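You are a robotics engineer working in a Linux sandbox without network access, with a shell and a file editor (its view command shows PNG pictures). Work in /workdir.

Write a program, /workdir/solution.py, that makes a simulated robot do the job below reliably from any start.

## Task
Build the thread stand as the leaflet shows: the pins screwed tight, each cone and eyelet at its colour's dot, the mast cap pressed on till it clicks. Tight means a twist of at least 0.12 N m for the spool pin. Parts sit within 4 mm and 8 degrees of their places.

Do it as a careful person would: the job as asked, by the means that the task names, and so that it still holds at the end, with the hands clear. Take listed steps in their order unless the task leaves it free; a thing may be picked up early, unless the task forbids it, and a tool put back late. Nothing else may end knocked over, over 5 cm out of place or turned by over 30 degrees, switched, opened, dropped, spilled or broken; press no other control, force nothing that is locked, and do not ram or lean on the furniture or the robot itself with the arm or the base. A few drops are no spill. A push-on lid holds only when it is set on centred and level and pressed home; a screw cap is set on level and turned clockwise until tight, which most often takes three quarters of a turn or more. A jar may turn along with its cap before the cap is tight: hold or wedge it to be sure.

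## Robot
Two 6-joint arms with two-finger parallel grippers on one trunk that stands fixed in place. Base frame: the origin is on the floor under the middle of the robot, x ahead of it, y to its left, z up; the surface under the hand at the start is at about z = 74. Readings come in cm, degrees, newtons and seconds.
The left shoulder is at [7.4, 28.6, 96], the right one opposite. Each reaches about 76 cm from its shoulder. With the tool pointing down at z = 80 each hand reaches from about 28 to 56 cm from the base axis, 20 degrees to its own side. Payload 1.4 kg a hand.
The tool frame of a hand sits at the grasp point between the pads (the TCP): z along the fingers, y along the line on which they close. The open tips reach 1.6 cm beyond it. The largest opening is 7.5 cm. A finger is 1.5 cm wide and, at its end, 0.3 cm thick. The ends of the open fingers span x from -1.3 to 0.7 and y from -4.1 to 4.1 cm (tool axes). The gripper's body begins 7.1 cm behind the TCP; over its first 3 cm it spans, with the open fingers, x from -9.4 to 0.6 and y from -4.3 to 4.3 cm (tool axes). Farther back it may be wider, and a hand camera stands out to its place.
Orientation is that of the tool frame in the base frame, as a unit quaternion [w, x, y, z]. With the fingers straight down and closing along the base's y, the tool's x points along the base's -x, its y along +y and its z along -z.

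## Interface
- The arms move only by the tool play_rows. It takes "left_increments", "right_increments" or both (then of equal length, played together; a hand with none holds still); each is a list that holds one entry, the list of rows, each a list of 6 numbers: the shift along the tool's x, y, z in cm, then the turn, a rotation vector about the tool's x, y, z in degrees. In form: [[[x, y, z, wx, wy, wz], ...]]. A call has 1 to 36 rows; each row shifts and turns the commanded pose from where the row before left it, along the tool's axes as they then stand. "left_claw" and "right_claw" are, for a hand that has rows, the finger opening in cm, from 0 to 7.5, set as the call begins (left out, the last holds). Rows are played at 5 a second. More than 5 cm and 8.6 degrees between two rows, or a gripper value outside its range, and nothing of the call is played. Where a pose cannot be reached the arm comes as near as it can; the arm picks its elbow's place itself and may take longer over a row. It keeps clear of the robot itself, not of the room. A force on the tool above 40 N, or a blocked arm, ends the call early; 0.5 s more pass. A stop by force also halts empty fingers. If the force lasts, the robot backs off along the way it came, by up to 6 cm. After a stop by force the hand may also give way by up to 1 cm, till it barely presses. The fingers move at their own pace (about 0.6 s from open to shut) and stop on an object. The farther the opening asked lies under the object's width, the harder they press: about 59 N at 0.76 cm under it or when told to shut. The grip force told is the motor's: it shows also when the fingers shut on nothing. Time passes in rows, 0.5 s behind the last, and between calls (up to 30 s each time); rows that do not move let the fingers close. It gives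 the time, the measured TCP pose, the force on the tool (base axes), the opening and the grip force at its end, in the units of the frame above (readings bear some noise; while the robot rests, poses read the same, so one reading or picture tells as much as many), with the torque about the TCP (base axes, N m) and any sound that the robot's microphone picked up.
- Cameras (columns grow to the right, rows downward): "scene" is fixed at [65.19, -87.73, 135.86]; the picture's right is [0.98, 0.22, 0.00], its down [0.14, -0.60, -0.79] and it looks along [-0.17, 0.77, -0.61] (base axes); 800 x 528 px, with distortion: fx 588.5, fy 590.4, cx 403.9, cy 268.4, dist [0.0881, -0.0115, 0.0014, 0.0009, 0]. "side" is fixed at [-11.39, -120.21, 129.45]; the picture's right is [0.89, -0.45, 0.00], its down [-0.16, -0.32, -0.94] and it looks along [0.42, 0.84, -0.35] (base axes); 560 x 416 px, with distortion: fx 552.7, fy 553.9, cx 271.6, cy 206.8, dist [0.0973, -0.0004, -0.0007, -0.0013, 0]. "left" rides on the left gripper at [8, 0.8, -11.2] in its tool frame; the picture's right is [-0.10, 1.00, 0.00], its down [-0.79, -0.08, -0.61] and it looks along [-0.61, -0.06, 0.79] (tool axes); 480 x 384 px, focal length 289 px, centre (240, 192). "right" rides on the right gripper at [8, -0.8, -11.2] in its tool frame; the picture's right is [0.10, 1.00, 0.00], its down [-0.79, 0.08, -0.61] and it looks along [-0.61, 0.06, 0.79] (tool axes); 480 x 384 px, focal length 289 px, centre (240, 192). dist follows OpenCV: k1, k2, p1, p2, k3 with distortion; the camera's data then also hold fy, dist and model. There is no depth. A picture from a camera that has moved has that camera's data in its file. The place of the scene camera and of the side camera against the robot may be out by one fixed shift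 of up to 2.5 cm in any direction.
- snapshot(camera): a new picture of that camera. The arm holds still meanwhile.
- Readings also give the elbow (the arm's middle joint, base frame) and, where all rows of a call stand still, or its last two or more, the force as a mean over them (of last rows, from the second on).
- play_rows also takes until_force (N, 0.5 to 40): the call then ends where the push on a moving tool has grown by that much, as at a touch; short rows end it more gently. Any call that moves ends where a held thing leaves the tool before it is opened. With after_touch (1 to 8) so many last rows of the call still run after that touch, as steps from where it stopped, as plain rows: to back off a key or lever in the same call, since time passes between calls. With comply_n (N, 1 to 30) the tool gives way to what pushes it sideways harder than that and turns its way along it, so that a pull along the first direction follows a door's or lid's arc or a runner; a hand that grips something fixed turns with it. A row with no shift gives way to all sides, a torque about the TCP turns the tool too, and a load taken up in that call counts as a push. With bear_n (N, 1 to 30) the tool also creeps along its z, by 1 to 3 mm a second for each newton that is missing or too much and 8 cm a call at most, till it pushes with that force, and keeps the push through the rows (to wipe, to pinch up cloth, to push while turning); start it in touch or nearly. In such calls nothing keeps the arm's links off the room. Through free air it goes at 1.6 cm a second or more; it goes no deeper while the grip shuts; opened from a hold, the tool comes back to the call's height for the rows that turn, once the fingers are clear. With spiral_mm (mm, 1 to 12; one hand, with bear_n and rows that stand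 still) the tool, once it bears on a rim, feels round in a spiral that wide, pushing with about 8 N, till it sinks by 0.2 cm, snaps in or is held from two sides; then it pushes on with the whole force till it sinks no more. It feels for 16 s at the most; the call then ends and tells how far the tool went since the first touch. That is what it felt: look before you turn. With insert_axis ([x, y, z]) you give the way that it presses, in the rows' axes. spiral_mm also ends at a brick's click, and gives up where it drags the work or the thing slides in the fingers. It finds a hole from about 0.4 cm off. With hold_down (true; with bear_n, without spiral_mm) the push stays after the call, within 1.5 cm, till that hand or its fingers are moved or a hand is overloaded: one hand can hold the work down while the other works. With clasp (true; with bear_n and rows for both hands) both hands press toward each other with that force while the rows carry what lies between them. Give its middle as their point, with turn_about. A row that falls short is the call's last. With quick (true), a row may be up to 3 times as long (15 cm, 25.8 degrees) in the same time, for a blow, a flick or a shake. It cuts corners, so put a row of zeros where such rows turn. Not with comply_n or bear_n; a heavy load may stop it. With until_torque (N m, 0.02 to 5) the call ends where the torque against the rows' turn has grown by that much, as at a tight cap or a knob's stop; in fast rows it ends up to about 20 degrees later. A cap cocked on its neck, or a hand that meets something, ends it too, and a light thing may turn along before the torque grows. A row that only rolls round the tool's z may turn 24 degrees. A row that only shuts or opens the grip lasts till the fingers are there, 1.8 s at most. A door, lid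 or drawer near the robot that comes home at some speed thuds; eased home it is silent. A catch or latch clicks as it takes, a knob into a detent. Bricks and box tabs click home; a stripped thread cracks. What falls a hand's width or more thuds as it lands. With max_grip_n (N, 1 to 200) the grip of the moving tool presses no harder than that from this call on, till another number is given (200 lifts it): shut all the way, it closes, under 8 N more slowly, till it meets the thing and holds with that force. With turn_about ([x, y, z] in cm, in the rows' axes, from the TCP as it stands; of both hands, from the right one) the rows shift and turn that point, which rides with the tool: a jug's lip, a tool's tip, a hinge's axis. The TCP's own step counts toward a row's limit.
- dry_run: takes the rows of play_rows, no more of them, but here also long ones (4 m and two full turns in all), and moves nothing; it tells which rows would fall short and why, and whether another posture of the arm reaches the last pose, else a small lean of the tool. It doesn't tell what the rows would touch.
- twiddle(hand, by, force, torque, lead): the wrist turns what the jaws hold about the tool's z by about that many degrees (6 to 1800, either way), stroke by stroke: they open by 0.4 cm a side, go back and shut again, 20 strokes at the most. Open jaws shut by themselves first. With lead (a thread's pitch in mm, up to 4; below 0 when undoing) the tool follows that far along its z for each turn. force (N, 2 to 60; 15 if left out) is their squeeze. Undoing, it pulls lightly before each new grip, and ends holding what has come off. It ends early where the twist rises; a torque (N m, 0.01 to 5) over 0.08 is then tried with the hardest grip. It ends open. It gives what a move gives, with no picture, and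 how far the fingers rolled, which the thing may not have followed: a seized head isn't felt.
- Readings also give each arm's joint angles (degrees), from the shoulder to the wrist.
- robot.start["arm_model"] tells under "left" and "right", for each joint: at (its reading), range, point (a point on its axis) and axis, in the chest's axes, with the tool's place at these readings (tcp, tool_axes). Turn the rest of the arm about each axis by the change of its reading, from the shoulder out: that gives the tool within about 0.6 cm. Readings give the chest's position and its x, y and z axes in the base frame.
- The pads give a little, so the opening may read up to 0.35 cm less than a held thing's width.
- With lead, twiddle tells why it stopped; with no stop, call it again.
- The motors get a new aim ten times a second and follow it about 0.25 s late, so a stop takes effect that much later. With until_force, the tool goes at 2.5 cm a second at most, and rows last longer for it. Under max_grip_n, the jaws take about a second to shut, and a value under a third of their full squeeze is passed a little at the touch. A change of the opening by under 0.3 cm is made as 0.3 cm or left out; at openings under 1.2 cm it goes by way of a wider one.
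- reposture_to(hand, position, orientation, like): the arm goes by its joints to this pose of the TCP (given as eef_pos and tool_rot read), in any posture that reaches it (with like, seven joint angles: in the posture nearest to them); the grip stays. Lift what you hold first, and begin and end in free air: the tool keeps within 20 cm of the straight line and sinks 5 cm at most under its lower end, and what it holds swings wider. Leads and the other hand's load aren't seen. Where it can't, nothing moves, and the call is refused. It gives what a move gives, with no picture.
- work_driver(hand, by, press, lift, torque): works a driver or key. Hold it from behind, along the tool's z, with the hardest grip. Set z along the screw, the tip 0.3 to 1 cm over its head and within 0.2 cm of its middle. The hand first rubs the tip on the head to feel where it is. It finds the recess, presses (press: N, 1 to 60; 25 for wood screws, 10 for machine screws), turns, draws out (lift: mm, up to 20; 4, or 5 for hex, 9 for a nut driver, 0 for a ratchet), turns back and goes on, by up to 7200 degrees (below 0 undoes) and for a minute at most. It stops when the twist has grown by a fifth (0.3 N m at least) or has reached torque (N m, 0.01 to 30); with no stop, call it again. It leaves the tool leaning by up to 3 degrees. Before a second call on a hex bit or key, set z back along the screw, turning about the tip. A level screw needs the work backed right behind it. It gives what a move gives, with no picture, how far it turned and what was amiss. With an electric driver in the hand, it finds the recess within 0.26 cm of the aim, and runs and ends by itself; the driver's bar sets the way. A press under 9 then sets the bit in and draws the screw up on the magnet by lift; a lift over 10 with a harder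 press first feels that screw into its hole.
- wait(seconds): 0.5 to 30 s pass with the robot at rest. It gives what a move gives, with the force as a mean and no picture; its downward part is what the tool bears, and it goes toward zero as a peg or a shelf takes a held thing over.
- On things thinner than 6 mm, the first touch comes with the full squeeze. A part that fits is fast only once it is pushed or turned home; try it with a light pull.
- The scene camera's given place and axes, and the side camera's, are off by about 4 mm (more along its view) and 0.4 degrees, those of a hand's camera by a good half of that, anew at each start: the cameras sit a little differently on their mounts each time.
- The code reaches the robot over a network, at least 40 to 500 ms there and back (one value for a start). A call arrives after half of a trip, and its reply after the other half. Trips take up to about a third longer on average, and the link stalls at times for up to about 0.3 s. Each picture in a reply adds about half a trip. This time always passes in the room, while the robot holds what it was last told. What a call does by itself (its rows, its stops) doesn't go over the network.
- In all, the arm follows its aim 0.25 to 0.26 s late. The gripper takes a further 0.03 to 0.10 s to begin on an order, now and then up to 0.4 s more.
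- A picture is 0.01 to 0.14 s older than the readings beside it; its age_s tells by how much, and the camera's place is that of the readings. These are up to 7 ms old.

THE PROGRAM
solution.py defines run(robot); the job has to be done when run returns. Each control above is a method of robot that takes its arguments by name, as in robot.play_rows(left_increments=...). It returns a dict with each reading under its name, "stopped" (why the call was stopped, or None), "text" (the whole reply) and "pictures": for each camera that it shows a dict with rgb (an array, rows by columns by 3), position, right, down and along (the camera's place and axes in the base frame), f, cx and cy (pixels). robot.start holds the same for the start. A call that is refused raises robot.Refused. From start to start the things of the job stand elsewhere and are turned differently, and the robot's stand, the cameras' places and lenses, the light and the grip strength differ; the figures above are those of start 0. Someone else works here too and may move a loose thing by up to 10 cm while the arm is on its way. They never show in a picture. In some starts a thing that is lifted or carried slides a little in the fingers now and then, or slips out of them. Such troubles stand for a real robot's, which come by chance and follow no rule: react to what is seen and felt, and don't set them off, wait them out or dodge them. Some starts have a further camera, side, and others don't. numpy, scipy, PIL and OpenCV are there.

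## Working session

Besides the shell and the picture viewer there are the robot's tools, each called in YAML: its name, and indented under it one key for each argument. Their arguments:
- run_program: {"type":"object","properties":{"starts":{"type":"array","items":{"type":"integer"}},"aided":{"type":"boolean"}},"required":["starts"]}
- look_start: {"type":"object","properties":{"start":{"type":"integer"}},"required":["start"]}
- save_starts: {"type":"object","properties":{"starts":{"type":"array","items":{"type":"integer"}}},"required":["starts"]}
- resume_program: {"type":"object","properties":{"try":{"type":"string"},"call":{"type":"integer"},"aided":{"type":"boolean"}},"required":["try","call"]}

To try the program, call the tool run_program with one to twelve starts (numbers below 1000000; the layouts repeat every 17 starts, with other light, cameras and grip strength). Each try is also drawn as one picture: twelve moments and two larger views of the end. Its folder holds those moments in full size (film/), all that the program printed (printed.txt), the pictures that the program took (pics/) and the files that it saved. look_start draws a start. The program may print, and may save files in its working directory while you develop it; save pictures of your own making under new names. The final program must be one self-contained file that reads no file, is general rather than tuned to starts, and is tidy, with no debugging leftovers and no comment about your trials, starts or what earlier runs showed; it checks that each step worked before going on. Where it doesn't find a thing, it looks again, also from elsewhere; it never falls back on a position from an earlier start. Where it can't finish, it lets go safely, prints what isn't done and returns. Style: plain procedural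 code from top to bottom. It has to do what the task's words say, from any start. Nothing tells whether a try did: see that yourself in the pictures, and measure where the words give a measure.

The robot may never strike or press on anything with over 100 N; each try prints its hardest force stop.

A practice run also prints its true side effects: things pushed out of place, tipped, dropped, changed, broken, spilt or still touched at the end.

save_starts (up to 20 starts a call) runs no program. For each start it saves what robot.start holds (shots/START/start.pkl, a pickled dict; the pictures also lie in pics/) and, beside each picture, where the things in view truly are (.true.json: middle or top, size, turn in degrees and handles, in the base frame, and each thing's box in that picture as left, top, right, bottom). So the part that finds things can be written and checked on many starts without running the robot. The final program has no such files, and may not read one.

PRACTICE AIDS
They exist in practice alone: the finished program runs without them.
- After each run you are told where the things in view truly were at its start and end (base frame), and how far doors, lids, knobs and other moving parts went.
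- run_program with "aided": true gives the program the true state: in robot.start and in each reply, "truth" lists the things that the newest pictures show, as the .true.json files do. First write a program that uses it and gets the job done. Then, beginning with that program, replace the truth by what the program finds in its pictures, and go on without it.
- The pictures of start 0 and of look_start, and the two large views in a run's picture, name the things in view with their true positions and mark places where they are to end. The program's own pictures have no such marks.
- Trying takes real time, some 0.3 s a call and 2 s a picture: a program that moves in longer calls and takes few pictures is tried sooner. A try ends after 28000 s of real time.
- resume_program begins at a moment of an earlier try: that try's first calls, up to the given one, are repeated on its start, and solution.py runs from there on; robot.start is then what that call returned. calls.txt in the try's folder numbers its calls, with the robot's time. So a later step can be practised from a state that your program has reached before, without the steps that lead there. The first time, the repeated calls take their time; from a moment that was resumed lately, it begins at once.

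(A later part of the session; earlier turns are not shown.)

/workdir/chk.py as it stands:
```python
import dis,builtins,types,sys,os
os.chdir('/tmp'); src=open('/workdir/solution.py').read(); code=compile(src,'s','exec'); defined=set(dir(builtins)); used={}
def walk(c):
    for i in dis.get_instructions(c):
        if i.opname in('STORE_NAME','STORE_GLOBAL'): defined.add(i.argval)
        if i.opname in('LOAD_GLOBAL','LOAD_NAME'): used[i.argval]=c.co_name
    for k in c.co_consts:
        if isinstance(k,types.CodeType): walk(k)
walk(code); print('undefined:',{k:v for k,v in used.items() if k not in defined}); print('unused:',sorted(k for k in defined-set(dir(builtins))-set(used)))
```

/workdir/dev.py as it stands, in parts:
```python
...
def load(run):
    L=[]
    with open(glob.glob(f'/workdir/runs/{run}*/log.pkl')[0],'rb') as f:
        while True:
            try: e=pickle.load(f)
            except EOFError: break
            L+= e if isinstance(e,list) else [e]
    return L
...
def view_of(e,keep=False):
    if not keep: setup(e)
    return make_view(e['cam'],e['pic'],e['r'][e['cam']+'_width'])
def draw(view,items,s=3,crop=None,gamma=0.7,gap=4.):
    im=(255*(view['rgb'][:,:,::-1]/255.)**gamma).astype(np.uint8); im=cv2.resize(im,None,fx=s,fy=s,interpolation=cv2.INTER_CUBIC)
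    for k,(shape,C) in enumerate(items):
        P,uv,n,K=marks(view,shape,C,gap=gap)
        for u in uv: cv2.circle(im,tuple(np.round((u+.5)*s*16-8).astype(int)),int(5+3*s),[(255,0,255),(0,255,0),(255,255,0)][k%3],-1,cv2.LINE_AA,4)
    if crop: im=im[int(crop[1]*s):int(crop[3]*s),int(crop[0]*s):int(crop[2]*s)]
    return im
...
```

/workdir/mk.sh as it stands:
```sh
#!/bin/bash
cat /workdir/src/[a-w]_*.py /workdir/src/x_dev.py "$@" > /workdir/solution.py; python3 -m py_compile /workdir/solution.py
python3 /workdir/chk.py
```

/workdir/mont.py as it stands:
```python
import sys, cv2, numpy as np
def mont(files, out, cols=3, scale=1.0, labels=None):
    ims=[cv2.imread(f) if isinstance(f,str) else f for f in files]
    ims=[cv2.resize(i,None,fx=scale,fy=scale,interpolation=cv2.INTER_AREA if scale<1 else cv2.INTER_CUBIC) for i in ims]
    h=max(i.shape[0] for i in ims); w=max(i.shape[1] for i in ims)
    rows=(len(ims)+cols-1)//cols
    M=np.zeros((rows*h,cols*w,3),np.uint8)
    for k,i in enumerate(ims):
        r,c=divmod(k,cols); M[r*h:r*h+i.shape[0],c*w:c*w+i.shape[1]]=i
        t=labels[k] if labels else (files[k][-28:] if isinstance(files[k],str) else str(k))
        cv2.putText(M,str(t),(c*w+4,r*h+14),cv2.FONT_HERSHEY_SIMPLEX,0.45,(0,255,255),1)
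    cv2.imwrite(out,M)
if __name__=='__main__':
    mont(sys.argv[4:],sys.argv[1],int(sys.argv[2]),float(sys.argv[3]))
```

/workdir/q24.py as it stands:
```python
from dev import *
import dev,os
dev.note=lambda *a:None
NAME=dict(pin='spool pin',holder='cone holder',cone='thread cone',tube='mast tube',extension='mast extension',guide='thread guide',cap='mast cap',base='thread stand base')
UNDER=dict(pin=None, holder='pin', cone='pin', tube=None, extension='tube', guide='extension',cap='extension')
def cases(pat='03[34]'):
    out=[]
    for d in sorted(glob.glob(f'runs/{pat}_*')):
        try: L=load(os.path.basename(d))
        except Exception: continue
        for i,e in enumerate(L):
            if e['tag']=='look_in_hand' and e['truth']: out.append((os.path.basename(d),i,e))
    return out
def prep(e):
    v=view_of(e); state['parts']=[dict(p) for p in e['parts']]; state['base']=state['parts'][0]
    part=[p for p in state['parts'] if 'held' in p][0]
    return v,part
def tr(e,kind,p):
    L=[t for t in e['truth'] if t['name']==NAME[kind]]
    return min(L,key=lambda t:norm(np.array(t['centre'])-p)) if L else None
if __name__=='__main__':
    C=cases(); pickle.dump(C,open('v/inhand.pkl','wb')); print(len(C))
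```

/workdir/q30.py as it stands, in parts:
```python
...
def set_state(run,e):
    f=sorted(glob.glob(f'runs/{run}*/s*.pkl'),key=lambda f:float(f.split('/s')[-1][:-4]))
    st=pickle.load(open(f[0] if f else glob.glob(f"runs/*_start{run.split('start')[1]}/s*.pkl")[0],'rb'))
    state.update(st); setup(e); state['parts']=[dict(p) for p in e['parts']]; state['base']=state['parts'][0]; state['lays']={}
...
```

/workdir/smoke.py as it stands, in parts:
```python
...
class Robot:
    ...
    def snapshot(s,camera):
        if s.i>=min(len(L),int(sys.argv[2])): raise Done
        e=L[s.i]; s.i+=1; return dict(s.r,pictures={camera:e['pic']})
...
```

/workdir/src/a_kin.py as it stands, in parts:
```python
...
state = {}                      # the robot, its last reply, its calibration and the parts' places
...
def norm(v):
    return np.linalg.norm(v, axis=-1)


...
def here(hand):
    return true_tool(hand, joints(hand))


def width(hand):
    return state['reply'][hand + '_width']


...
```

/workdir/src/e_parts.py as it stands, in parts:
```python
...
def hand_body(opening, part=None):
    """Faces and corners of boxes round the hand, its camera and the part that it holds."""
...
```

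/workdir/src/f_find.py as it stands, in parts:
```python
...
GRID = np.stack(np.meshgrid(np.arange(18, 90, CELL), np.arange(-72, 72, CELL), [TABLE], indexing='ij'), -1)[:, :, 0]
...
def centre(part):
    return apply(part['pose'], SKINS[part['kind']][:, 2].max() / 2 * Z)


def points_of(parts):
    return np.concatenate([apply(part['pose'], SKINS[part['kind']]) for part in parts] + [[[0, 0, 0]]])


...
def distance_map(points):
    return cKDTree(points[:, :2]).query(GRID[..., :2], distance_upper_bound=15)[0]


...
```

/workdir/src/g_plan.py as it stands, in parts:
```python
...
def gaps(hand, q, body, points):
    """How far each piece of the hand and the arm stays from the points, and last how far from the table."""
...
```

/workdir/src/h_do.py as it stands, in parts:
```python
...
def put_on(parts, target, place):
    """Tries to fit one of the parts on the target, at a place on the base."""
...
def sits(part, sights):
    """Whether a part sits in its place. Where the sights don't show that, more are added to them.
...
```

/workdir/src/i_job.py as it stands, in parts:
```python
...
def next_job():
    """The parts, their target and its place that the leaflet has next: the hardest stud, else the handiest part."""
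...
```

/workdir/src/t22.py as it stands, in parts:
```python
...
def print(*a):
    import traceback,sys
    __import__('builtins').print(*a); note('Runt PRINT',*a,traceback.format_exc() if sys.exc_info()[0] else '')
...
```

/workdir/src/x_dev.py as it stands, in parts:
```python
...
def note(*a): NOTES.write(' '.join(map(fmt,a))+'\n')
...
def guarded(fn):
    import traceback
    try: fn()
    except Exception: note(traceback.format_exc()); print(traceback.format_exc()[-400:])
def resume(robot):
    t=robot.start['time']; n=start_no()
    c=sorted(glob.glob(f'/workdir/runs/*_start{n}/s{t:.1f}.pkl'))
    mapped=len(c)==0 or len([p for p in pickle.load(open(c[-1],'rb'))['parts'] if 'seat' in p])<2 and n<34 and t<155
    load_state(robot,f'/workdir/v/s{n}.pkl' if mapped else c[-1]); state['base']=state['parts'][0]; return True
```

```bash
cd /workdir && grep -h -B2 "^spot" runs/048_start107/notes.txt | cut -c1-130; sed -n 30,50p q30.py; cat > q36.py <<'E'
from q30 import *
import dev
run='050_start107'; L=load(run); print([(i,e['tag']) for i,e in enumerate(L[:12])]); set_state('048_start107',L[9])
m=np.zeros(GRID.shape[:2]+(3,),np.uint8); m[state['bare']]=(60,60,120); m[state['table']]=(90,90,90); m[state['bare']&state['table']]=(180,180,180)
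m[distance_map(points_of(state['parts']))<.4]=(0,160,0)
m=cv2.resize(m[::-1,::-1],(768,384),interpolation=0)
cv2.imwrite('v/a.png',np.hstack([draw(view_of(L[i],True),[],s=1) for i in(7,9)]+[m]))
E
python3 q36.py
```

```text
 down [-0.1   0.02  0.06] F=[0 0 1] M=[-0.03, 0.07, 0.0] w=5.3 g=0
DROPPED holder [67.77 42.22 73.74] F=[1 0 0] M=[-0.01, 0.0, 0.02] w=0.03 g=0
spot holder [([66.1, 49.7, 76.2], 1.0, 0.51), ([67.0, 48.6, 76.1], -0.3, 0.23), ([66.1, 50.3, 76.1], -0.3, 0.23)]
        spot(part,V,norm((GRID-centre(part))[...,:2])<14)
        print(run,idx,part['kind'],t['centre'],t['tilt'],'OK ' if norm(centre(part)-t['centre'])<1 else 'BAD',N[-1][2],f'{time.time()-t0:.0f}s')
if __name__=='__main__':
  for d in sorted(glob.glob('runs/%s_*'%sys.argv[1])):
    run=os.path.basename(d); L,G=groups(run)
    for g in G:
        for k in range(0,min(len(g),6)-1,2): test(run,g[k:k+2],L)
[(0, 'watch'), (1, 'watch'), (2, 'watch'), (3, 'watch'), (4, 'watch'), (5, 'watch'), (6, 'watch'), (7, 'watch'), (8, 'reach_down'), (9, 'watch'), (10, 'watch'), (11, 'watch')]
```

View /workdir/v/a.png

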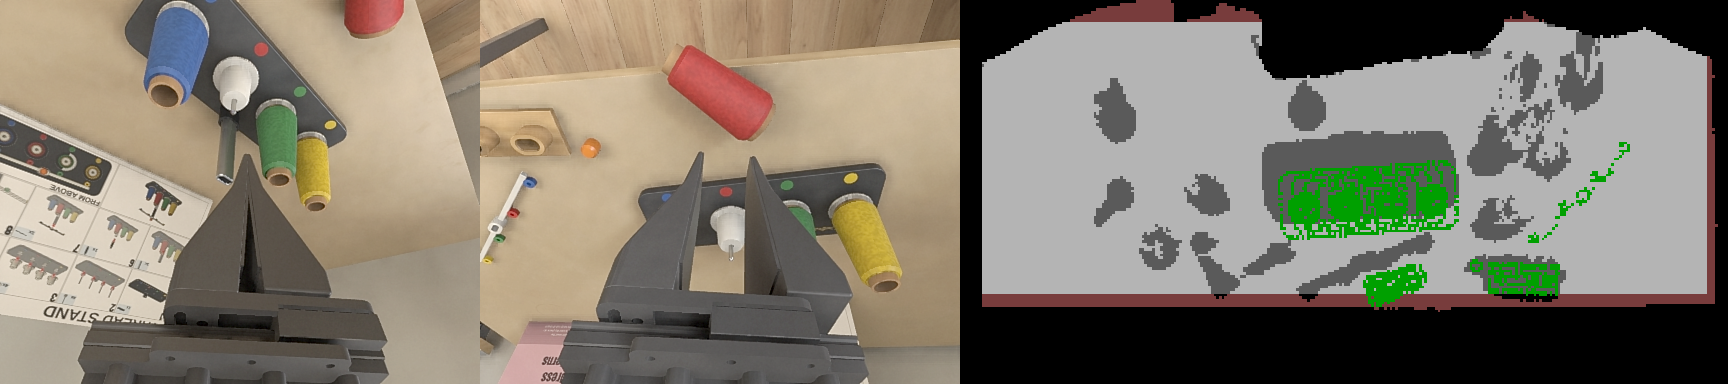

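```bash
cd /workdir && cat > src/t26.py <<'E'
_play=play
def cones_now():
    r=state['robot'].snapshot(camera='scene'); return np.array([t['centre'] for t in r.get('truth',[]) if 'thread cone' in t['name']])
def play(hand,path,claw=None,**k):
    import inspect
    who='<'.join(f.function for f in inspect.stack()[1:4]); a=here(hand)[:3,3]
    held=next((p for p in state['parts'] if 'held' in p),None); cs=[p for p in state['parts'] if p['kind']=='cone']
    g=[min(gaps(hand,q,hand_body(max(width(hand),claw or 0),held),points_of([c])[:-1])[:-1].min() for q in path) for c in cs] if len(path) else []
    ok=_play(hand,path,claw,**k)
    if len(path):
        C=cones_now(); off=[norm(C-centre(c)).min() if len(C) else -1 for c in cs]
        note('CALL',f"{state['reply']['time']:.1f}",who,a.round(),here(hand)[:3,3].round(),'gap',np.round(g,1),'off',np.round(off,1),len(C))
    return ok
def run(robot):
    def go():
        resume(robot); note('CALL',[p['colour'] for p in state['parts'] if p['kind']=='cone']); job=next_job(); put_on(*job); sits(job[0][0],[])
    guarded(go)
E
./mk.sh src/t26.py; grep -n " 1935.[45] s" runs/048_start108/calls.txt;  grep -n " 1474.[89] s" runs/048_start107/calls.txt
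```

```text
undefined: {}
unused: ['run']
1032:1032 1935.4 s play_rows
907:907 1474.8 s play_rows
908:908 1474.9 s snapshot
```

```bash
cd /workdir && wc -l src/*.py | head -60 && cat mk.sh
```

```text
   188 src/a_kin.py
    76 src/b_move.py
   238 src/c_vis.py
   108 src/d_cal.py
   112 src/e_parts.py
   321 src/f_find.py
   227 src/g_plan.py
   674 src/h_do.py
   135 src/i_job.py
    11 src/t10.py
    13 src/t11.py
    11 src/t12.py
    14 src/t13.py
    13 src/t14.py
     5 src/t15.py
    16 src/t16.py
     6 src/t17.py
     6 src/t18.py
    28 src/t19.py
    27 src/t20.py
    17 src/t21.py
     8 src/t22.py
     8 src/t23.py
    10 src/t24.py
     9 src/t25.py
    17 src/t26.py
     7 src/t4.py
    32 src/t5.py
    28 src/t6.py
    22 src/t7.py
    31 src/t8.py
    19 src/t9.py
    23 src/tlib.py
    44 src/x_dev.py
  2504 total
#!/bin/bash
cat /workdir/src/[a-w]_*.py /workdir/src/x_dev.py "$@" > /workdir/solution.py; python3 -m py_compile /workdir/solution.py
python3 /workdir/chk.py
```

```bash
cd /workdir && cat src/h_do.py | head -520
```

```text
# ---------------------------------------------------------------- looking for a part again

def survey(hand, shift=(0, 0, 0)):
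    """Pictures of the hand's half of the table."""
    return [watch(hand, np.array([x, y * SIDE[hand], TABLE]) + shift, distance, tilt)
            for x, y, tilt, distance in ((32, 45, -3, 36), (44, 38, 8, 38), (58, 54, 24, 42), (66, 33, 26, 42),
                                         (64, 8, 26, 42), (46, 6, 10, 38), (31, -4, -6, 36), (32, 22, -6, 36))]


def watch(hand, target, distance, tilt, aside=0):
    """A picture of a place, taken as nearly as wished as the arm and the room allow."""
    options = [(aim(hand, target, distance + d, .6 * bearing(hand, target) + aside + a, tilt + t),
                abs(d) / 2 + abs(a) / 10 + abs(t) / 3)
               for d in (-6, 0, 6, 12) for a in (-30, 0, 30) for t in range(-12, 49, 6)]
    poses = np.array([T for T, _ in options])
    costs = np.array([cost for _, cost in options]) + .3 * awkwardness(hand, poses)
    body, points = hand_body(0), obstacles()
    for i in np.argsort(costs)[:np.isfinite(costs).sum()]:
        if over_table(poses[i], body) > 15 and gaps(hand, joints_for(hand, poses[i]), body, points).min() > 2.5:
            travel(hand, poses[i], claw=0)
            break
    return look(hand)


def look_down_on(hand, p, distance, aside=0):
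    return watch(hand, p, distance, np.clip(radius(hand, p) - 32, -5, 40), aside)


def views_around(p):
    hands = [hand for hand in SIDE if p[1] * SIDE[hand] > -8]
    return [look_down_on(hand, p, 34, aside)
            for hand in hands for aside in ((0,), (-30, 30))[len(hands) == 1]]


def without(view, parts):
    """A view in which the edges of the base and of the given parts are wiped out."""
    known = np.zeros(view['mask'].shape, np.uint8)
    for u, v in marks(view, BASE, inv(view['eye']) @ state['base']['pose'])[1].astype(int):
        cv2.circle(known, (u, v), 4, 1, -1)
    for p in parts:
        known |= silhouette(view, SHAPES[p['kind']], inv(view['eye']) @ p['pose'], 3)
    steel = (known == 0) & ~silhouette(view, BASE, inv(view['eye']) @ state['base']['pose'], 4)
    return dict(view, directions=edge_directions(view) * (known == 0)[..., None], grey=greyness(view) * steel)


def off_plate(points):
    """How far points lie, in plan, outside the base's plate."""
    return norm(np.maximum(abs(apply(inv(state['base']['pose']), points)[..., :2]) - [14.4, 4.13], 0)) - 2


def supported(part):
    """How well a part rests on the base's plate, or on its edge, without floating or sinking in: from 0 to 1."""
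    points = points_of([part])[:-1]
    over = points[off_plate(points) < 0, 2] - TABLE - 1.6
    return np.clip(1.6 - 2 * abs(over.min(initial=9)), 0, 1)


def hanging(views, kind, place):
    """The likeliest way in which a holder or a cone hangs, too high or askew, on the pin at a place on the base."""
    seat = state['base']['pose'] @ pose(place)
    views, ups = best_views(views, seat[:3, 3] + 5 * Z, 4) or views[:1], np.outer(np.arange(0, 7, .25), Z)
    leaning = [seat] + [seat @ pose(R=rot(Z, a) @ rot(X, tilt)) for a in range(0, 360, 20) for tilt in (7, 14, 21)]
    scores = np.array([rating([on_edges(view, SHAPES[kind], T, ups) for view in views]) for T in leaning])
    k, up = np.unravel_index(scores.argmax(), scores.shape)
    P = locate(views, SHAPES[kind], shifted(leaning[k], ups[up]), [.4, .4, .3, 4, 4, 0])[0]
    return dict(kind=kind, pose=P, score=.85 * likeness(views, kind, P), hanging=True)


def strays(kind, views, allowed, others):
    """Parts of a kind that the views may show on the allowed cells: on the table, on the base's plate or its edge."""
    wiped, to_plate = [without(view, others) for view in views], off_plate(GRID)
    if kind == 'guide':
        return find_guide(wiped, allowed & (to_plate >= .3))
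    bare, rests = bare_table(views, state['bare']), rests_of(kind, 3)
    taken = cv2.dilate((~bare).astype(np.uint8), np.ones((3, 3))) > 0
    found = candidates(wiped, kind, rests, allowed & taken & (to_plate >= .3), 14)
    for p in found if kind == 'pin' else []:
        p['score'] *= standing_free(p, others + [state['base']], bare)
    lying = [rest for rest in rests if abs(rest[2, 2]) < .5 and SKINS[kind][:, 2].max() > 7]
    leaning = [pose(R=rot(np.cross(rest[:3, 2], Z), tip)) @ rest for rest in lying for tip in (-11, 11)]
    raised_up = (candidates(wiped, kind, rests, allowed & (to_plate < 2.5), 6, 1.6)
                 + candidates(wiped, kind, leaning, allowed & (to_plate > 0) & (to_plate < 5), 6, .85))
    return found + [dict(p, score=.85 * p['score'] * supported(p)) for p in raised_up]


def cap_pose(views, middle):
    """How a cap lies whose middle is known."""
    views = best_views(views, middle, 3)
    ways = [locate(views, CAP, shifted(rest, middle - .9 * Z), [.3, .3, .05, 0, 0, 8 * (abs(rest[2, 2]) < .5)], .5)
            for rest in rests_of('cap', 3)]
    return max(ways, key=lambda way: way[1] * right_way_round(views, way[0]))[0]


def spot(part, views, allowed, least):
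    """Finds a part on the allowed cells, in the rack or caught on a pin. Tells whether it is seen well enough."""
    kind, others = part['kind'], [p for p in state['parts'] if p is not part and p is not state['base']]
    top = (state['table'] | state['bare']) & WITHIN_REACH
    found = strays(kind, views, (allowed | (kind == 'guide')) & top & (distance_map(points_of(others)) > .5), others)
    for p in found:
        p['score'] *= (np.mean(apart(p, others) < .7) < .3) * top[distance_map(points_of([p])) < .6].mean() ** 3
    for rack in find_rack(views, allowed & top)[:1] if kind in IN_RACK else []:
        P = rack['pose'] @ IN_RACK[kind]
        found.append(dict(kind=kind, pose=P, rack=rack['pose'],
                          score=1.3 * likeness(best_views(views, P[:3, 3], 6), kind, P)))
    if kind in SLIDES_FROM:
        found += [hanging(views, kind, at) for at in SEATS[kind] if built('pin', at) and not built(kind, at)]
    for p in found:
        if 'colour' in part:
            p['score'] *= min(1, 2 * painted(views, kind, p['pose'], part['colour']))
        p['score'] *= .6 ** sum(norm(centre(p) - place) < 1 for place in part.get('missed', []))
        p['score'] *= .75 if part['pose'].any() and norm((centre(p) - centre(part))[:2]) > 16 else 1
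    best = max(found, key=lambda p: p['score'], default=dict(score=0))
    note('spot', kind, [(centre(p).round(1).tolist(), round(float(p['pose'][2, 2]), 1), round(float(p['score']), 2)) for p in sorted(found, key=lambda p: -p['score'])[:3]])
    if best['score'] < least:
        return False
    part.update(pose=cap_pose(views, centre(best)) if kind == 'cap' else best['pose'],
                spotted=True, racked='rack' in best, hanging='hanging' in best)
    if part['racked'] and not loose('rack'):
        state['parts'].append(dict(kind='rack', racked=True))
    for p in state['parts']:
        if part['racked'] and p.get('racked'):
            p['pose'] = best['rack'] @ IN_RACK.get(p['kind'], np.eye(4))
    return True


def seek(part):
    """Looks for a part that is not where it was thought to be: near by, and then everywhere."""
    views = views_around(centre(part)) if part['pose'].any() else []
    if views and spot(part, views, norm((GRID - centre(part))[..., :2]) < 14, .28):
        return
    for shift in ((0, 0, 0), (5, -8, 0)):
        views += [view for hand in SIDE for view in survey(hand, shift)]
        if spot(part, views, WITHIN_REACH, .16):
            return
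    raise RuntimeError(f"the {part['kind']} can't be found")


def stand(target=None):
    """The shape of what is built, in the base's frame. With a target, all else only hides things."""
    return sum((posed(SHAPES[p['kind']], p['seat'], target is None or p is target)
                for p in state['parts'] if 'seat' in p), [])


def fix(part, seat):
    part.update(seat=seat, pose=state['base']['pose'] @ seat)


def move_stand(B):
    state['base']['pose'] = upright(*B[:2, 3], heading(B[:, 0]))
    for part in [p for p in state['parts'] if 'seat' in p]:
        fix(part, part['seat'])


def see_stand(view, guess, search, in_front=()):
    return locate([view], stand() + list(in_front), guess, np.array([.5, .5, .15, .3, .3, 1.3]) * search, search)


def find_stand():
    """Measures anew where the base stands."""
    guess = state['base']['pose']
    for attempt in range(3):
        views = views_around(guess[:3, 3]) if attempt < 2 else survey('left') + survey('right')
        guess = (attempt and find_base(views) or [guess])[0]
        seen = [see_stand(view, guess, 2.5) for view in best_views(views, guess[:3, 3], 3)]
        seen = [see_stand(view, B, 1) for view, (B, _) in zip(best_views(views, guess[:3, 3], 3), seen)]
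        note('stand', [(untwist(inv(guess) @ B).round(2).tolist(), round(float(m), 2)) for B, m in seen])
        seen = [B for B, match in seen if match > .6]
        if seen:
            return move_stand(np.mean(seen, 0))
    raise RuntimeError("the base can't be found")


# ---------------------------------------------------------------- handling parts

def let_go(part, rise):
    hand = part['hand']
    grip(hand, max(part['grasp']['across'], width(hand)) + 1.4)
    del part['held']
    state['told'][hand] = read_pose(hand)
    lift(hand, rise)


def dropped(part):
    """Tells whether the hand has lost its part; if so, the part is looked for."""
    if holding(part):
        return False
    below = here(part['hand']) @ part['held']
    note('DROPPED', part['kind'], below[:3, 3], F(part['hand']))
    part['pose'] = shifted(below, (TABLE - below[2, 3]) * Z)
    let_go(part, 7)
    seek(part)
    return True


def reach_down(move):
    """Looks at a part from above and lowers the open hand round it. Tells whether it was where expected."""
    part, hand, g = move['part'], move['hand'], move['grasp']
    kind, G = part['kind'], move['turn'] @ g['pose']
    above = shifted(part['pose'] @ G, rise_over(kind, part['pose'], part['pose'] @ G) * Z)
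    _, down, along = apply(inv(above @ state['mount'][hand]), part['pose'][:3, 3])
    views = [] if down > -.55 * along or kind == 'base' else [look_down_on(hand, centre(part), 26)]
    travel(hand, above, claw=g['opening'])
    views.append(look(hand))
    turn = dict(base=2, guide=6).get(kind, 6 * (part['pose'][2, 2] < .9))
    P = locate(views, SHAPES[kind], part['pose'], [.6, .6, .12, 0, 0, turn], 2)[0]
    note('take', kind, hand, len(views), untwist(inv(part['pose']) @ P)[[0, 1, 2, 4, 5]], likeness(views, kind, P))
    off = norm((P - part['pose'])[:2, 3])
    least = .2 if part.pop('spotted', False) and off < .6 else .3
    if likeness(views, kind, P) < least or part.get('racked') and off > 1.2:
        part.setdefault('missed', []).append(centre(part))
        find_stand() if kind == 'base' else seek(part)
        return False
    part['pose'] = shifted(P, (part['pose'] - P)[2, 3] * Z)
    if off > 1.2 or not np.isfinite(awkwardness(hand, P @ G)):
        return False
    T = P @ G
    straight(hand, shifted(T, 1.8 * Z), step=1.5)
    settle(hand, shifted(T, 1.8 * Z), .1)
    straight(hand, shifted(T, -.2 * Z * (g['across'] < 1)), step=.7)
    held = inv(here(hand)) @ P @ move['turn']
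    part.update(hand=hand, grasp=g, held=shifted(held, -(held @ g['pose'])[1, 3] * Y), missed=[], racked=False)
    note(' down', (here(hand) - T)[:3, 3], F(hand))
    return True


def take(move):
    """Picks a part up. Tells whether that worked; if not, the part's place has been looked up anew."""
    if not reach_down(move):
        return False
    squeeze(move['hand'], SQUEEZE[move['part']['kind']])
    if holding(move['part']):
        lift(move['hand'], 8 if move['part'].pop('hanging', False) else 4.5)
    return not dropped(move['part'])


def look_in_hand(part):
    """Measures how a part lies in the hand, where it may have slid or pivoted. Gives the picture."""
    view, C, kind = look(part['hand']), tool_in_camera(part['hand']), part['kind']
    shape, T = (HELD_GUIDE if kind == 'guide' else SHAPES[kind]), view['eye'] @ C
    axis = part['held'][:3, 2] * [1, 0, 1] / norm(part['held'][::2, 2])
    A = pose(R=np.c_[np.cross(Y, axis), Y, axis])

    def refine(held):
        x, match, _ = fit([(view, shape, lambda x: C @ A @ twist(x) @ inv(A) @ held)],
                          [.25, .08, .15, 1.5, 3, 1.5], 5)
        return match, A @ twist(x) @ inv(A) @ held

    match, held = refine(part['held'])
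    if match < .65:
        slides = np.array([(x, 0, z) for x in np.arange(-1.6, 1.7, .1) for z in np.arange(-1.6, 1.7, .1)])
        pivoted = [twist([0, 0, 0, 0, a, 0]) @ part['held'] for a in range(-40, 41, 4)]
        scores = np.array([rating([on_edges(view, shape, T @ H, slides @ T[:3, :3].T)]) for H in pivoted])
        scores *= 1 - .05 * norm(slides) ** 2
        others = [refine(shifted(pivoted[k], slides[scores[k].argmax()])) for k in np.argsort(-scores.max(1))[:4]]
        other = max(others, key=lambda option: option[0])
        if other[0] > max(match + .15, .6):
            match, held = other
    note(' held', untwist(held @ inv(part['held'])), match)
    if match > .3:
        part['held'] = held
    return view


def fits_at(part, T):
    """Whether the hand that holds a part can stand at T."""
    hand = part['hand']
    return (np.isfinite(awkwardness(hand, T))
            and gaps(hand, joints_for(hand, T), hand_body(width(hand)), obstacles(part)).min() > -.2)


def set_down(move):
    part, hand, P = move['part'], move['hand'], move['place']
    T = P @ move['grasp']['pose']
    travel(hand, shifted(T, 3.5 * Z), part)
    if not dropped(part):
        look_in_hand(part)
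        if fits_at(part, P @ inv(part['held'])):
            T = P @ inv(part['held'])
        T = shifted(T, (points_of([dict(part, pose=P)])[:-1, 2].min()
                        - apply(T @ part['held'], SKINS[part['kind']])[:, 2].min()) * Z)
        straight(hand, shifted(T, 1.5 * Z), step=1)
        straight(hand, shifted(T, -.2 * Z), step=.5)
        note(' set', (here(hand) - T)[:3, 3], F(hand))
        straight(hand, shifted(T, (here(hand) - T)[2, 3] * Z))
        part['pose'] = P
        let_go(part, rise_over(part['kind'], P, T))


def loose(*kinds):
    return [p for p in state['parts'] if p['kind'] in kinds and 'seat' not in p]


def put_aside(parts, keep_off=np.zeros((0, 3)), by=0):
    """Moves the first of the parts that can be moved to a free place, clear by so much of the points keep_off."""
    for part in parts:
        move = plan_move(part, shunned=distance_map(np.r_[keep_off, [[0, 0, 0]]]) < by)
        if move['cost'] < np.inf:
            note('aside', part['kind'], move['cost'], centre(part), move['place'][:3, 3])
            if 'held' in part or take(move):
                set_down(move)
            return
    raise RuntimeError('there is no room to work')


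def clear_round(parts):
    """Puts aside the nearest neighbour of some parts that can't be got at."""
    near = sorted((p for p in loose(*MOVABLE) if p is not parts[0]), key=lambda p: apart(p, parts).min())
    put_aside([p for p in near if apart(p, parts).min() < 12], points_of(parts)[:-1], 12)


def fetch(parts, seat, rise, hold=None):
    """Gets one of the parts into a hand in a way that suits its seat, and tells the move that is left."""
    doubtful = list(parts)
    for _ in range(16):
        move = min((plan_move(part, seat, rise, hold) for part in parts), key=lambda m: m['cost'])
        if move['cost'] == np.inf:
            seek(doubtful.pop()) if doubtful else clear_round([parts[0], dict(parts[0], pose=seat)])
            continue
        note('move', move['cost'], move['last'], centre(move['part']).round(), move['place'][:3, 3].round(), round(np.degrees(np.arccos(-move['grasp']['pose'][2, 2]))))
        if take(move):
            if move['last']:
                return move
            set_down(move)
    raise RuntimeError(f"the {parts[0]['kind']} could not be picked up")


# ---------------------------------------------------------------- drawing the base nearer

def overreach(B):
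    """By how much a stud or the guide's seat lies beyond the reach at which it can be worked on with ease."""
    seat, shifts = B @ pose(SEATS['guide'][0]), np.arange(-12, 8, .5)
    outward = rot(Z, bearing(min(SIDE, key=lambda hand: radius(hand, seat[:3, 3])), seat[:3, 3]))[:, 0]
    reached = np.isfinite(hold_costs('guide', seat, np.outer(shifts, outward), ENTRIES['guide'][1]).min((1, 2)))
    return max(np.min([radius(hand, apply(B, STUDS)) for hand in SIDE], 0).max() - 61,
               3.5 - shifts[reached].max(initial=-12))


def best_pull():
    """The best hand, grasp and way in which to draw the base, and the parts that are in that way."""
    base, B, best = state['base'], state['base']['pose'], (np.inf,)
    things = [(p, points_of([p])[:-1]) for p in loose(*SHAPES)] + [(dict(kind=None), state['strange'])]
    costs, length = hold_costs('base', B, rise=3)[0, :, 0], min(overreach(B) + 2.5, 7)
    fitted = points_of([p for p in state['parts'] if 'seat' in p and p is not base])
    for k in np.flatnonzero(np.isfinite(costs)):
        hand, g = holds_of('base')[k]
        costs[k] += crowding(hand, B @ g['pose'], 9, g['body'], fitted)
    for k in np.argsort(costs)[:min(14, np.isfinite(costs).sum())]:
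        hand, g = holds_of('base')[k]
        for aside in (-20, 0, 20):
            way = -rot(Z, bearing(hand, apply(B, SOCKET)) + aside)[:, 0] * length
            stages = [shifted(B, share * way) for share in (0, .5, 1)]
            swept = cKDTree(np.concatenate([apply(P, SKINS['base'])[:, :2] for P in stages]))
            postures = [joints_for(hand, P @ g['pose']) for P in stages]
            in_way = [p for p, points in things if len(points) and (
                swept.query(points[:, :2])[0].min() < 2.2
                or min(gaps(hand, q, g['body'], points)[:-1].min() for q in postures) < 1)]
            cost = (costs[k] + awkwardness(hand, stages[2] @ g['pose']) + abs(aside) / 20 + 1.5 * overreach(stages[2])
                    + sum(2 if p['kind'] in MOVABLE else np.inf for p in in_way))
            if cost < best[0]:
                best = cost, hand, g, way, in_way
    return best


def draw_base(allowance):
    """Draws the base toward an arm, eased off the table by its socket, till all of it is within reach."""
    base = state['base']
    for _ in range(16):
        cost, *pull = best_pull() if overreach(base['pose']) > allowance else [np.inf]
        if cost == np.inf:
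            return
        hand, g, way, in_way = pull
        note('pull', cost, hand, g['across'], way, [p['kind'] for p in in_way], overreach(base['pose']))
        if in_way:
            length = (overreach(base['pose']) + 9) / norm(way)
            swept = np.concatenate([points_of([base]) + share * way for share in np.linspace(0, length, 4)])
            put_aside(in_way, swept, 1)
        elif reach_down(dict(part=base, hand=hand, grasp=g, turn=np.eye(4))):
            T = here(hand)
            squeeze(hand, SQUEEZE['base'])
            if holding(base) and straight(hand, shifted(T, 2.4 * Z), step=.6):
                note(' lifted', (here(hand) - T)[:3, 3], F(hand))
                straight(hand, shifted(T, way + 2.4 * Z), step=.5)
            note(' pulled', (here(hand) - T)[:3, 3], F(hand))
            if holding(base):
                straight(hand, shifted(T, (here(hand) - T)[:3, 3] * [1, 1, 0]), step=.5)
                base['pose'] = shifted(base['pose'], (here(hand) - T)[:3, 3] * [1, 1, 0])
            let_go(base, 5)
            find_stand()
            report(base)


# ---------------------------------------------------------------- screwing

def best_stroke(seat, *but):
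    """The worth, the hand, the grasp and the headings, clockwise, with which a nut is best turned at its seat."""
    headings, points, best = np.arange(175, -180, -5), obstacles(*but), (-np.inf,)
    for hand in SIDE:
        for g in NUT_GRASPS:
            poses = pose(seat[:3, 3] + .3 * Z, rot(Z, headings)) @ g['pose']
            cost = np.maximum(awkwardness(hand, poses), awkwardness(hand, shifted(poses, Z)))
            postures = joints_for(hand, poses)
            bent = postures[:, 2] > min(41, postures[cost < 7, 2].max(initial=0) - 12)    # a straight arm is too stiff
            fine = [easy and gaps(hand, q, g['body'], points).min() > .5
                    for q, easy in zip(postures, bent & (cost < 7))]
            for run in np.split(np.arange(len(headings)), np.flatnonzero(np.diff(fine)) + 1):
                worth = min(5 * (len(run) - 1), 190) - 20 * g['cost'] - 10 * np.mean(cost[run])
                if fine[run[0]] and len(run) > 10 and worth > best[0]:
                    easy = run[(cost + awkwardness(hand, shifted(poses, 3 * Z)))[run[:-min(len(run) - 3, 18)]].argmin()]
                    best = worth, hand, g, headings[run[0]], headings[easy], headings[run[-1]]
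    return best


def free_stroke(seat, *but):
    """The best hand, grasp and headings for a nut, once the loose parts that hinder all of them are put aside."""
    for _ in range(4):
        _, *stroke = best_stroke(seat, *but)
        if stroke:
            return stroke
        clear_round([dict(kind='pin', pose=seat)])
    raise RuntimeError('a stud is out of reach')


def arc(hand, axis, G, start, end, step=7.5):
    """The path of a tool that holds a thing by G and turns it about an upright axis."""
    headings = np.linspace(start, end, int(abs(end - start) / step) + 2)[1:]
    return list(joints_for(hand, pose(axis, rot(Z, headings)) @ G))


def start_thread(part, T, last):
    """Sets the nut on its stud and turns it. Tells whether a light pull then fails to lift it."""
    hand, P, G = part['hand'], T @ part['held'], inv(part['held'])
    start = heading(P[:, 0])
    end = max(last, start - 110)
    straight(hand, shifted(T, .1 * Z), step=.5)
    note(' on', (here(hand) - T)[:3, 3], F(hand))
    play(hand, arc(hand, P[:3, 3] + .2 * Z, G, start, end))
    low = here(hand)
    note(' turn', (here(hand) @ inv(G) - P)[:3, 3], F(hand))
    straight(hand, shifted(told(hand), 1.7 * Z), step=.4)
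    note(' pull', (here(hand) @ inv(G) - P)[:3, 3], F(hand))
    if (here(hand) - low)[2, 3] + .045 * state['reply'][hand + '_wrist_force'][2] < .38:    # it pulls back
        straight(hand, shifted(told(hand), -1.35 * Z), step=.4)
        return True
    play(hand, arc(hand, P[:3, 3] + 2.2 * Z, G, end, start))
    return False


def turn_nut(part, seat, first, easy, last):
    """Turns a started nut stroke by stroke, till the twist rises and the fingers slip, or they go astray."""
    hand, g, felt = part['hand'], part['grasp'], part['felt']
    axis, G = seat.copy(), g['pose']
    stops = np.linspace(first, last, int(np.ceil((first - last) / 60)) + 1)
    limit = max(part['turned'] + 500, 2650)

    def at_nut():
        return axis + max(.55 - part['turned'] / 3600, 0) * Z           # the thread's pitch is a millimetre

    def swing_back(to):
        grip(hand, g['opening'])
        state['told'][hand] = read_pose(hand)
        now = first + 20 - (first + 20 - heading((here(hand) @ inv(G))[:, 0])) % 360
        play(hand, arc(hand, at_nut(), G, now, to, 16), quick=True)

    def turn(start, end):
        if not (holding(part) and play(hand, arc(hand, at_nut(), G, start, end)) and holding(part)):
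            return False
        part['turned'] += start - end
        felt.append(state['reply'][hand + '_wrist_torque'][2])
        if part['turned'] > 1650:
            rises = np.sort(felt)[::-1] - np.median(felt[:25])
            part['slack'] = not (rises[9] > .095 or rises[3] > .13 or rises[1] > .13 and rises[0] > .2)
        across = here(hand)[:3, 1] * [1, 1, 0]
        axis[:] += .3 * across * (across @ ((here(hand) @ inv(G))[:3, 3] - axis)) * (start - end > 20)
        return part['slack'] and part['turned'] < limit and norm(axis - seat) < .45

    going = True
    while going:
        swing_back(first)
        settle(hand, pose(at_nut(), rot(Z, first)) @ G, .1)
        squeeze(hand, SQUEEZE['pin'])
        halts = np.sort(np.r_[stops, stops[1:] + 12])[::-1] if part['turned'] + first - last > 1750 else stops
        going = all(turn(start, end) for start, end in zip(halts, halts[1:]))
    note(' felt', part['turned'], axis - seat, (100 * np.array(felt)).round().astype(int).tolist(), F(hand))
    swing_back(easy)


def turn_on(part):
    """Takes a fresh look at a pin that is started but slack, grips it anew and turns it on."""
    find_stand()
    draw_base(1.5)
    hand, g, *stroke = free_stroke(part['pose'], part)
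    note('stroke again', hand, g['cost'] * 15, *stroke)
    seat = part['pose'][:3, 3]
    T = pose(seat, rot(Z, stroke[1])) @ g['pose']
    travel(hand, shifted(T, rise_over('pin', part['pose'], T) * Z), claw=g['opening'])
    straight(hand, shifted(T, 3 * Z), step=1.5)
    shift = seen_shift(look(hand), state['base'], seat)
    straight(hand, shifted(T, shift + 2.6 * Z), step=.7)
    straight(hand, shifted(T, shift + .6 * Z), step=.7)
    part.update(hand=hand, grasp=g, held=inv(g['pose']))
    turn_nut(part, seat + shift, *stroke)
    let_go(part, rise_over('pin', part['pose'], T))


# ---------------------------------------------------------------- fitting parts

# Aims round the place that the picture shows: along the camera's view, in which it tells least, across, and turned.
TRIES = ((0, 0, 0), (0, 0, 0), (-.16, 0, 0), (.16, 0, 0), (-.32, 0, 0), (.32, 0, 0), (0, .14, 0), (0, -.14, 0),
         (.08, 0, 8), (.08, 0, -8), (-.08, 0, 8), (-.08, 0, -8), (-.16, .15, 0), (.16, -.15, 0), (-.16, -.15, 0),
         (.16, .15, 0), (-.48, 0, 0), (.48, 0, 0), (0, 0, 15), (0, 0, -15))


def seen_shift(view, target, point, part=None):
    """How far from where it is thought to be a picture shows a point of the target, past the part in the hand."""
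    B = state['base']['pose']
    T = inv(B) @ true_tool(view['hand'], view['q'])
    in_front = posed(SHAPES[part['kind']], T @ part['held'], False) if part else []
    seen, match = see_stand(view, B, 1, in_front)
```

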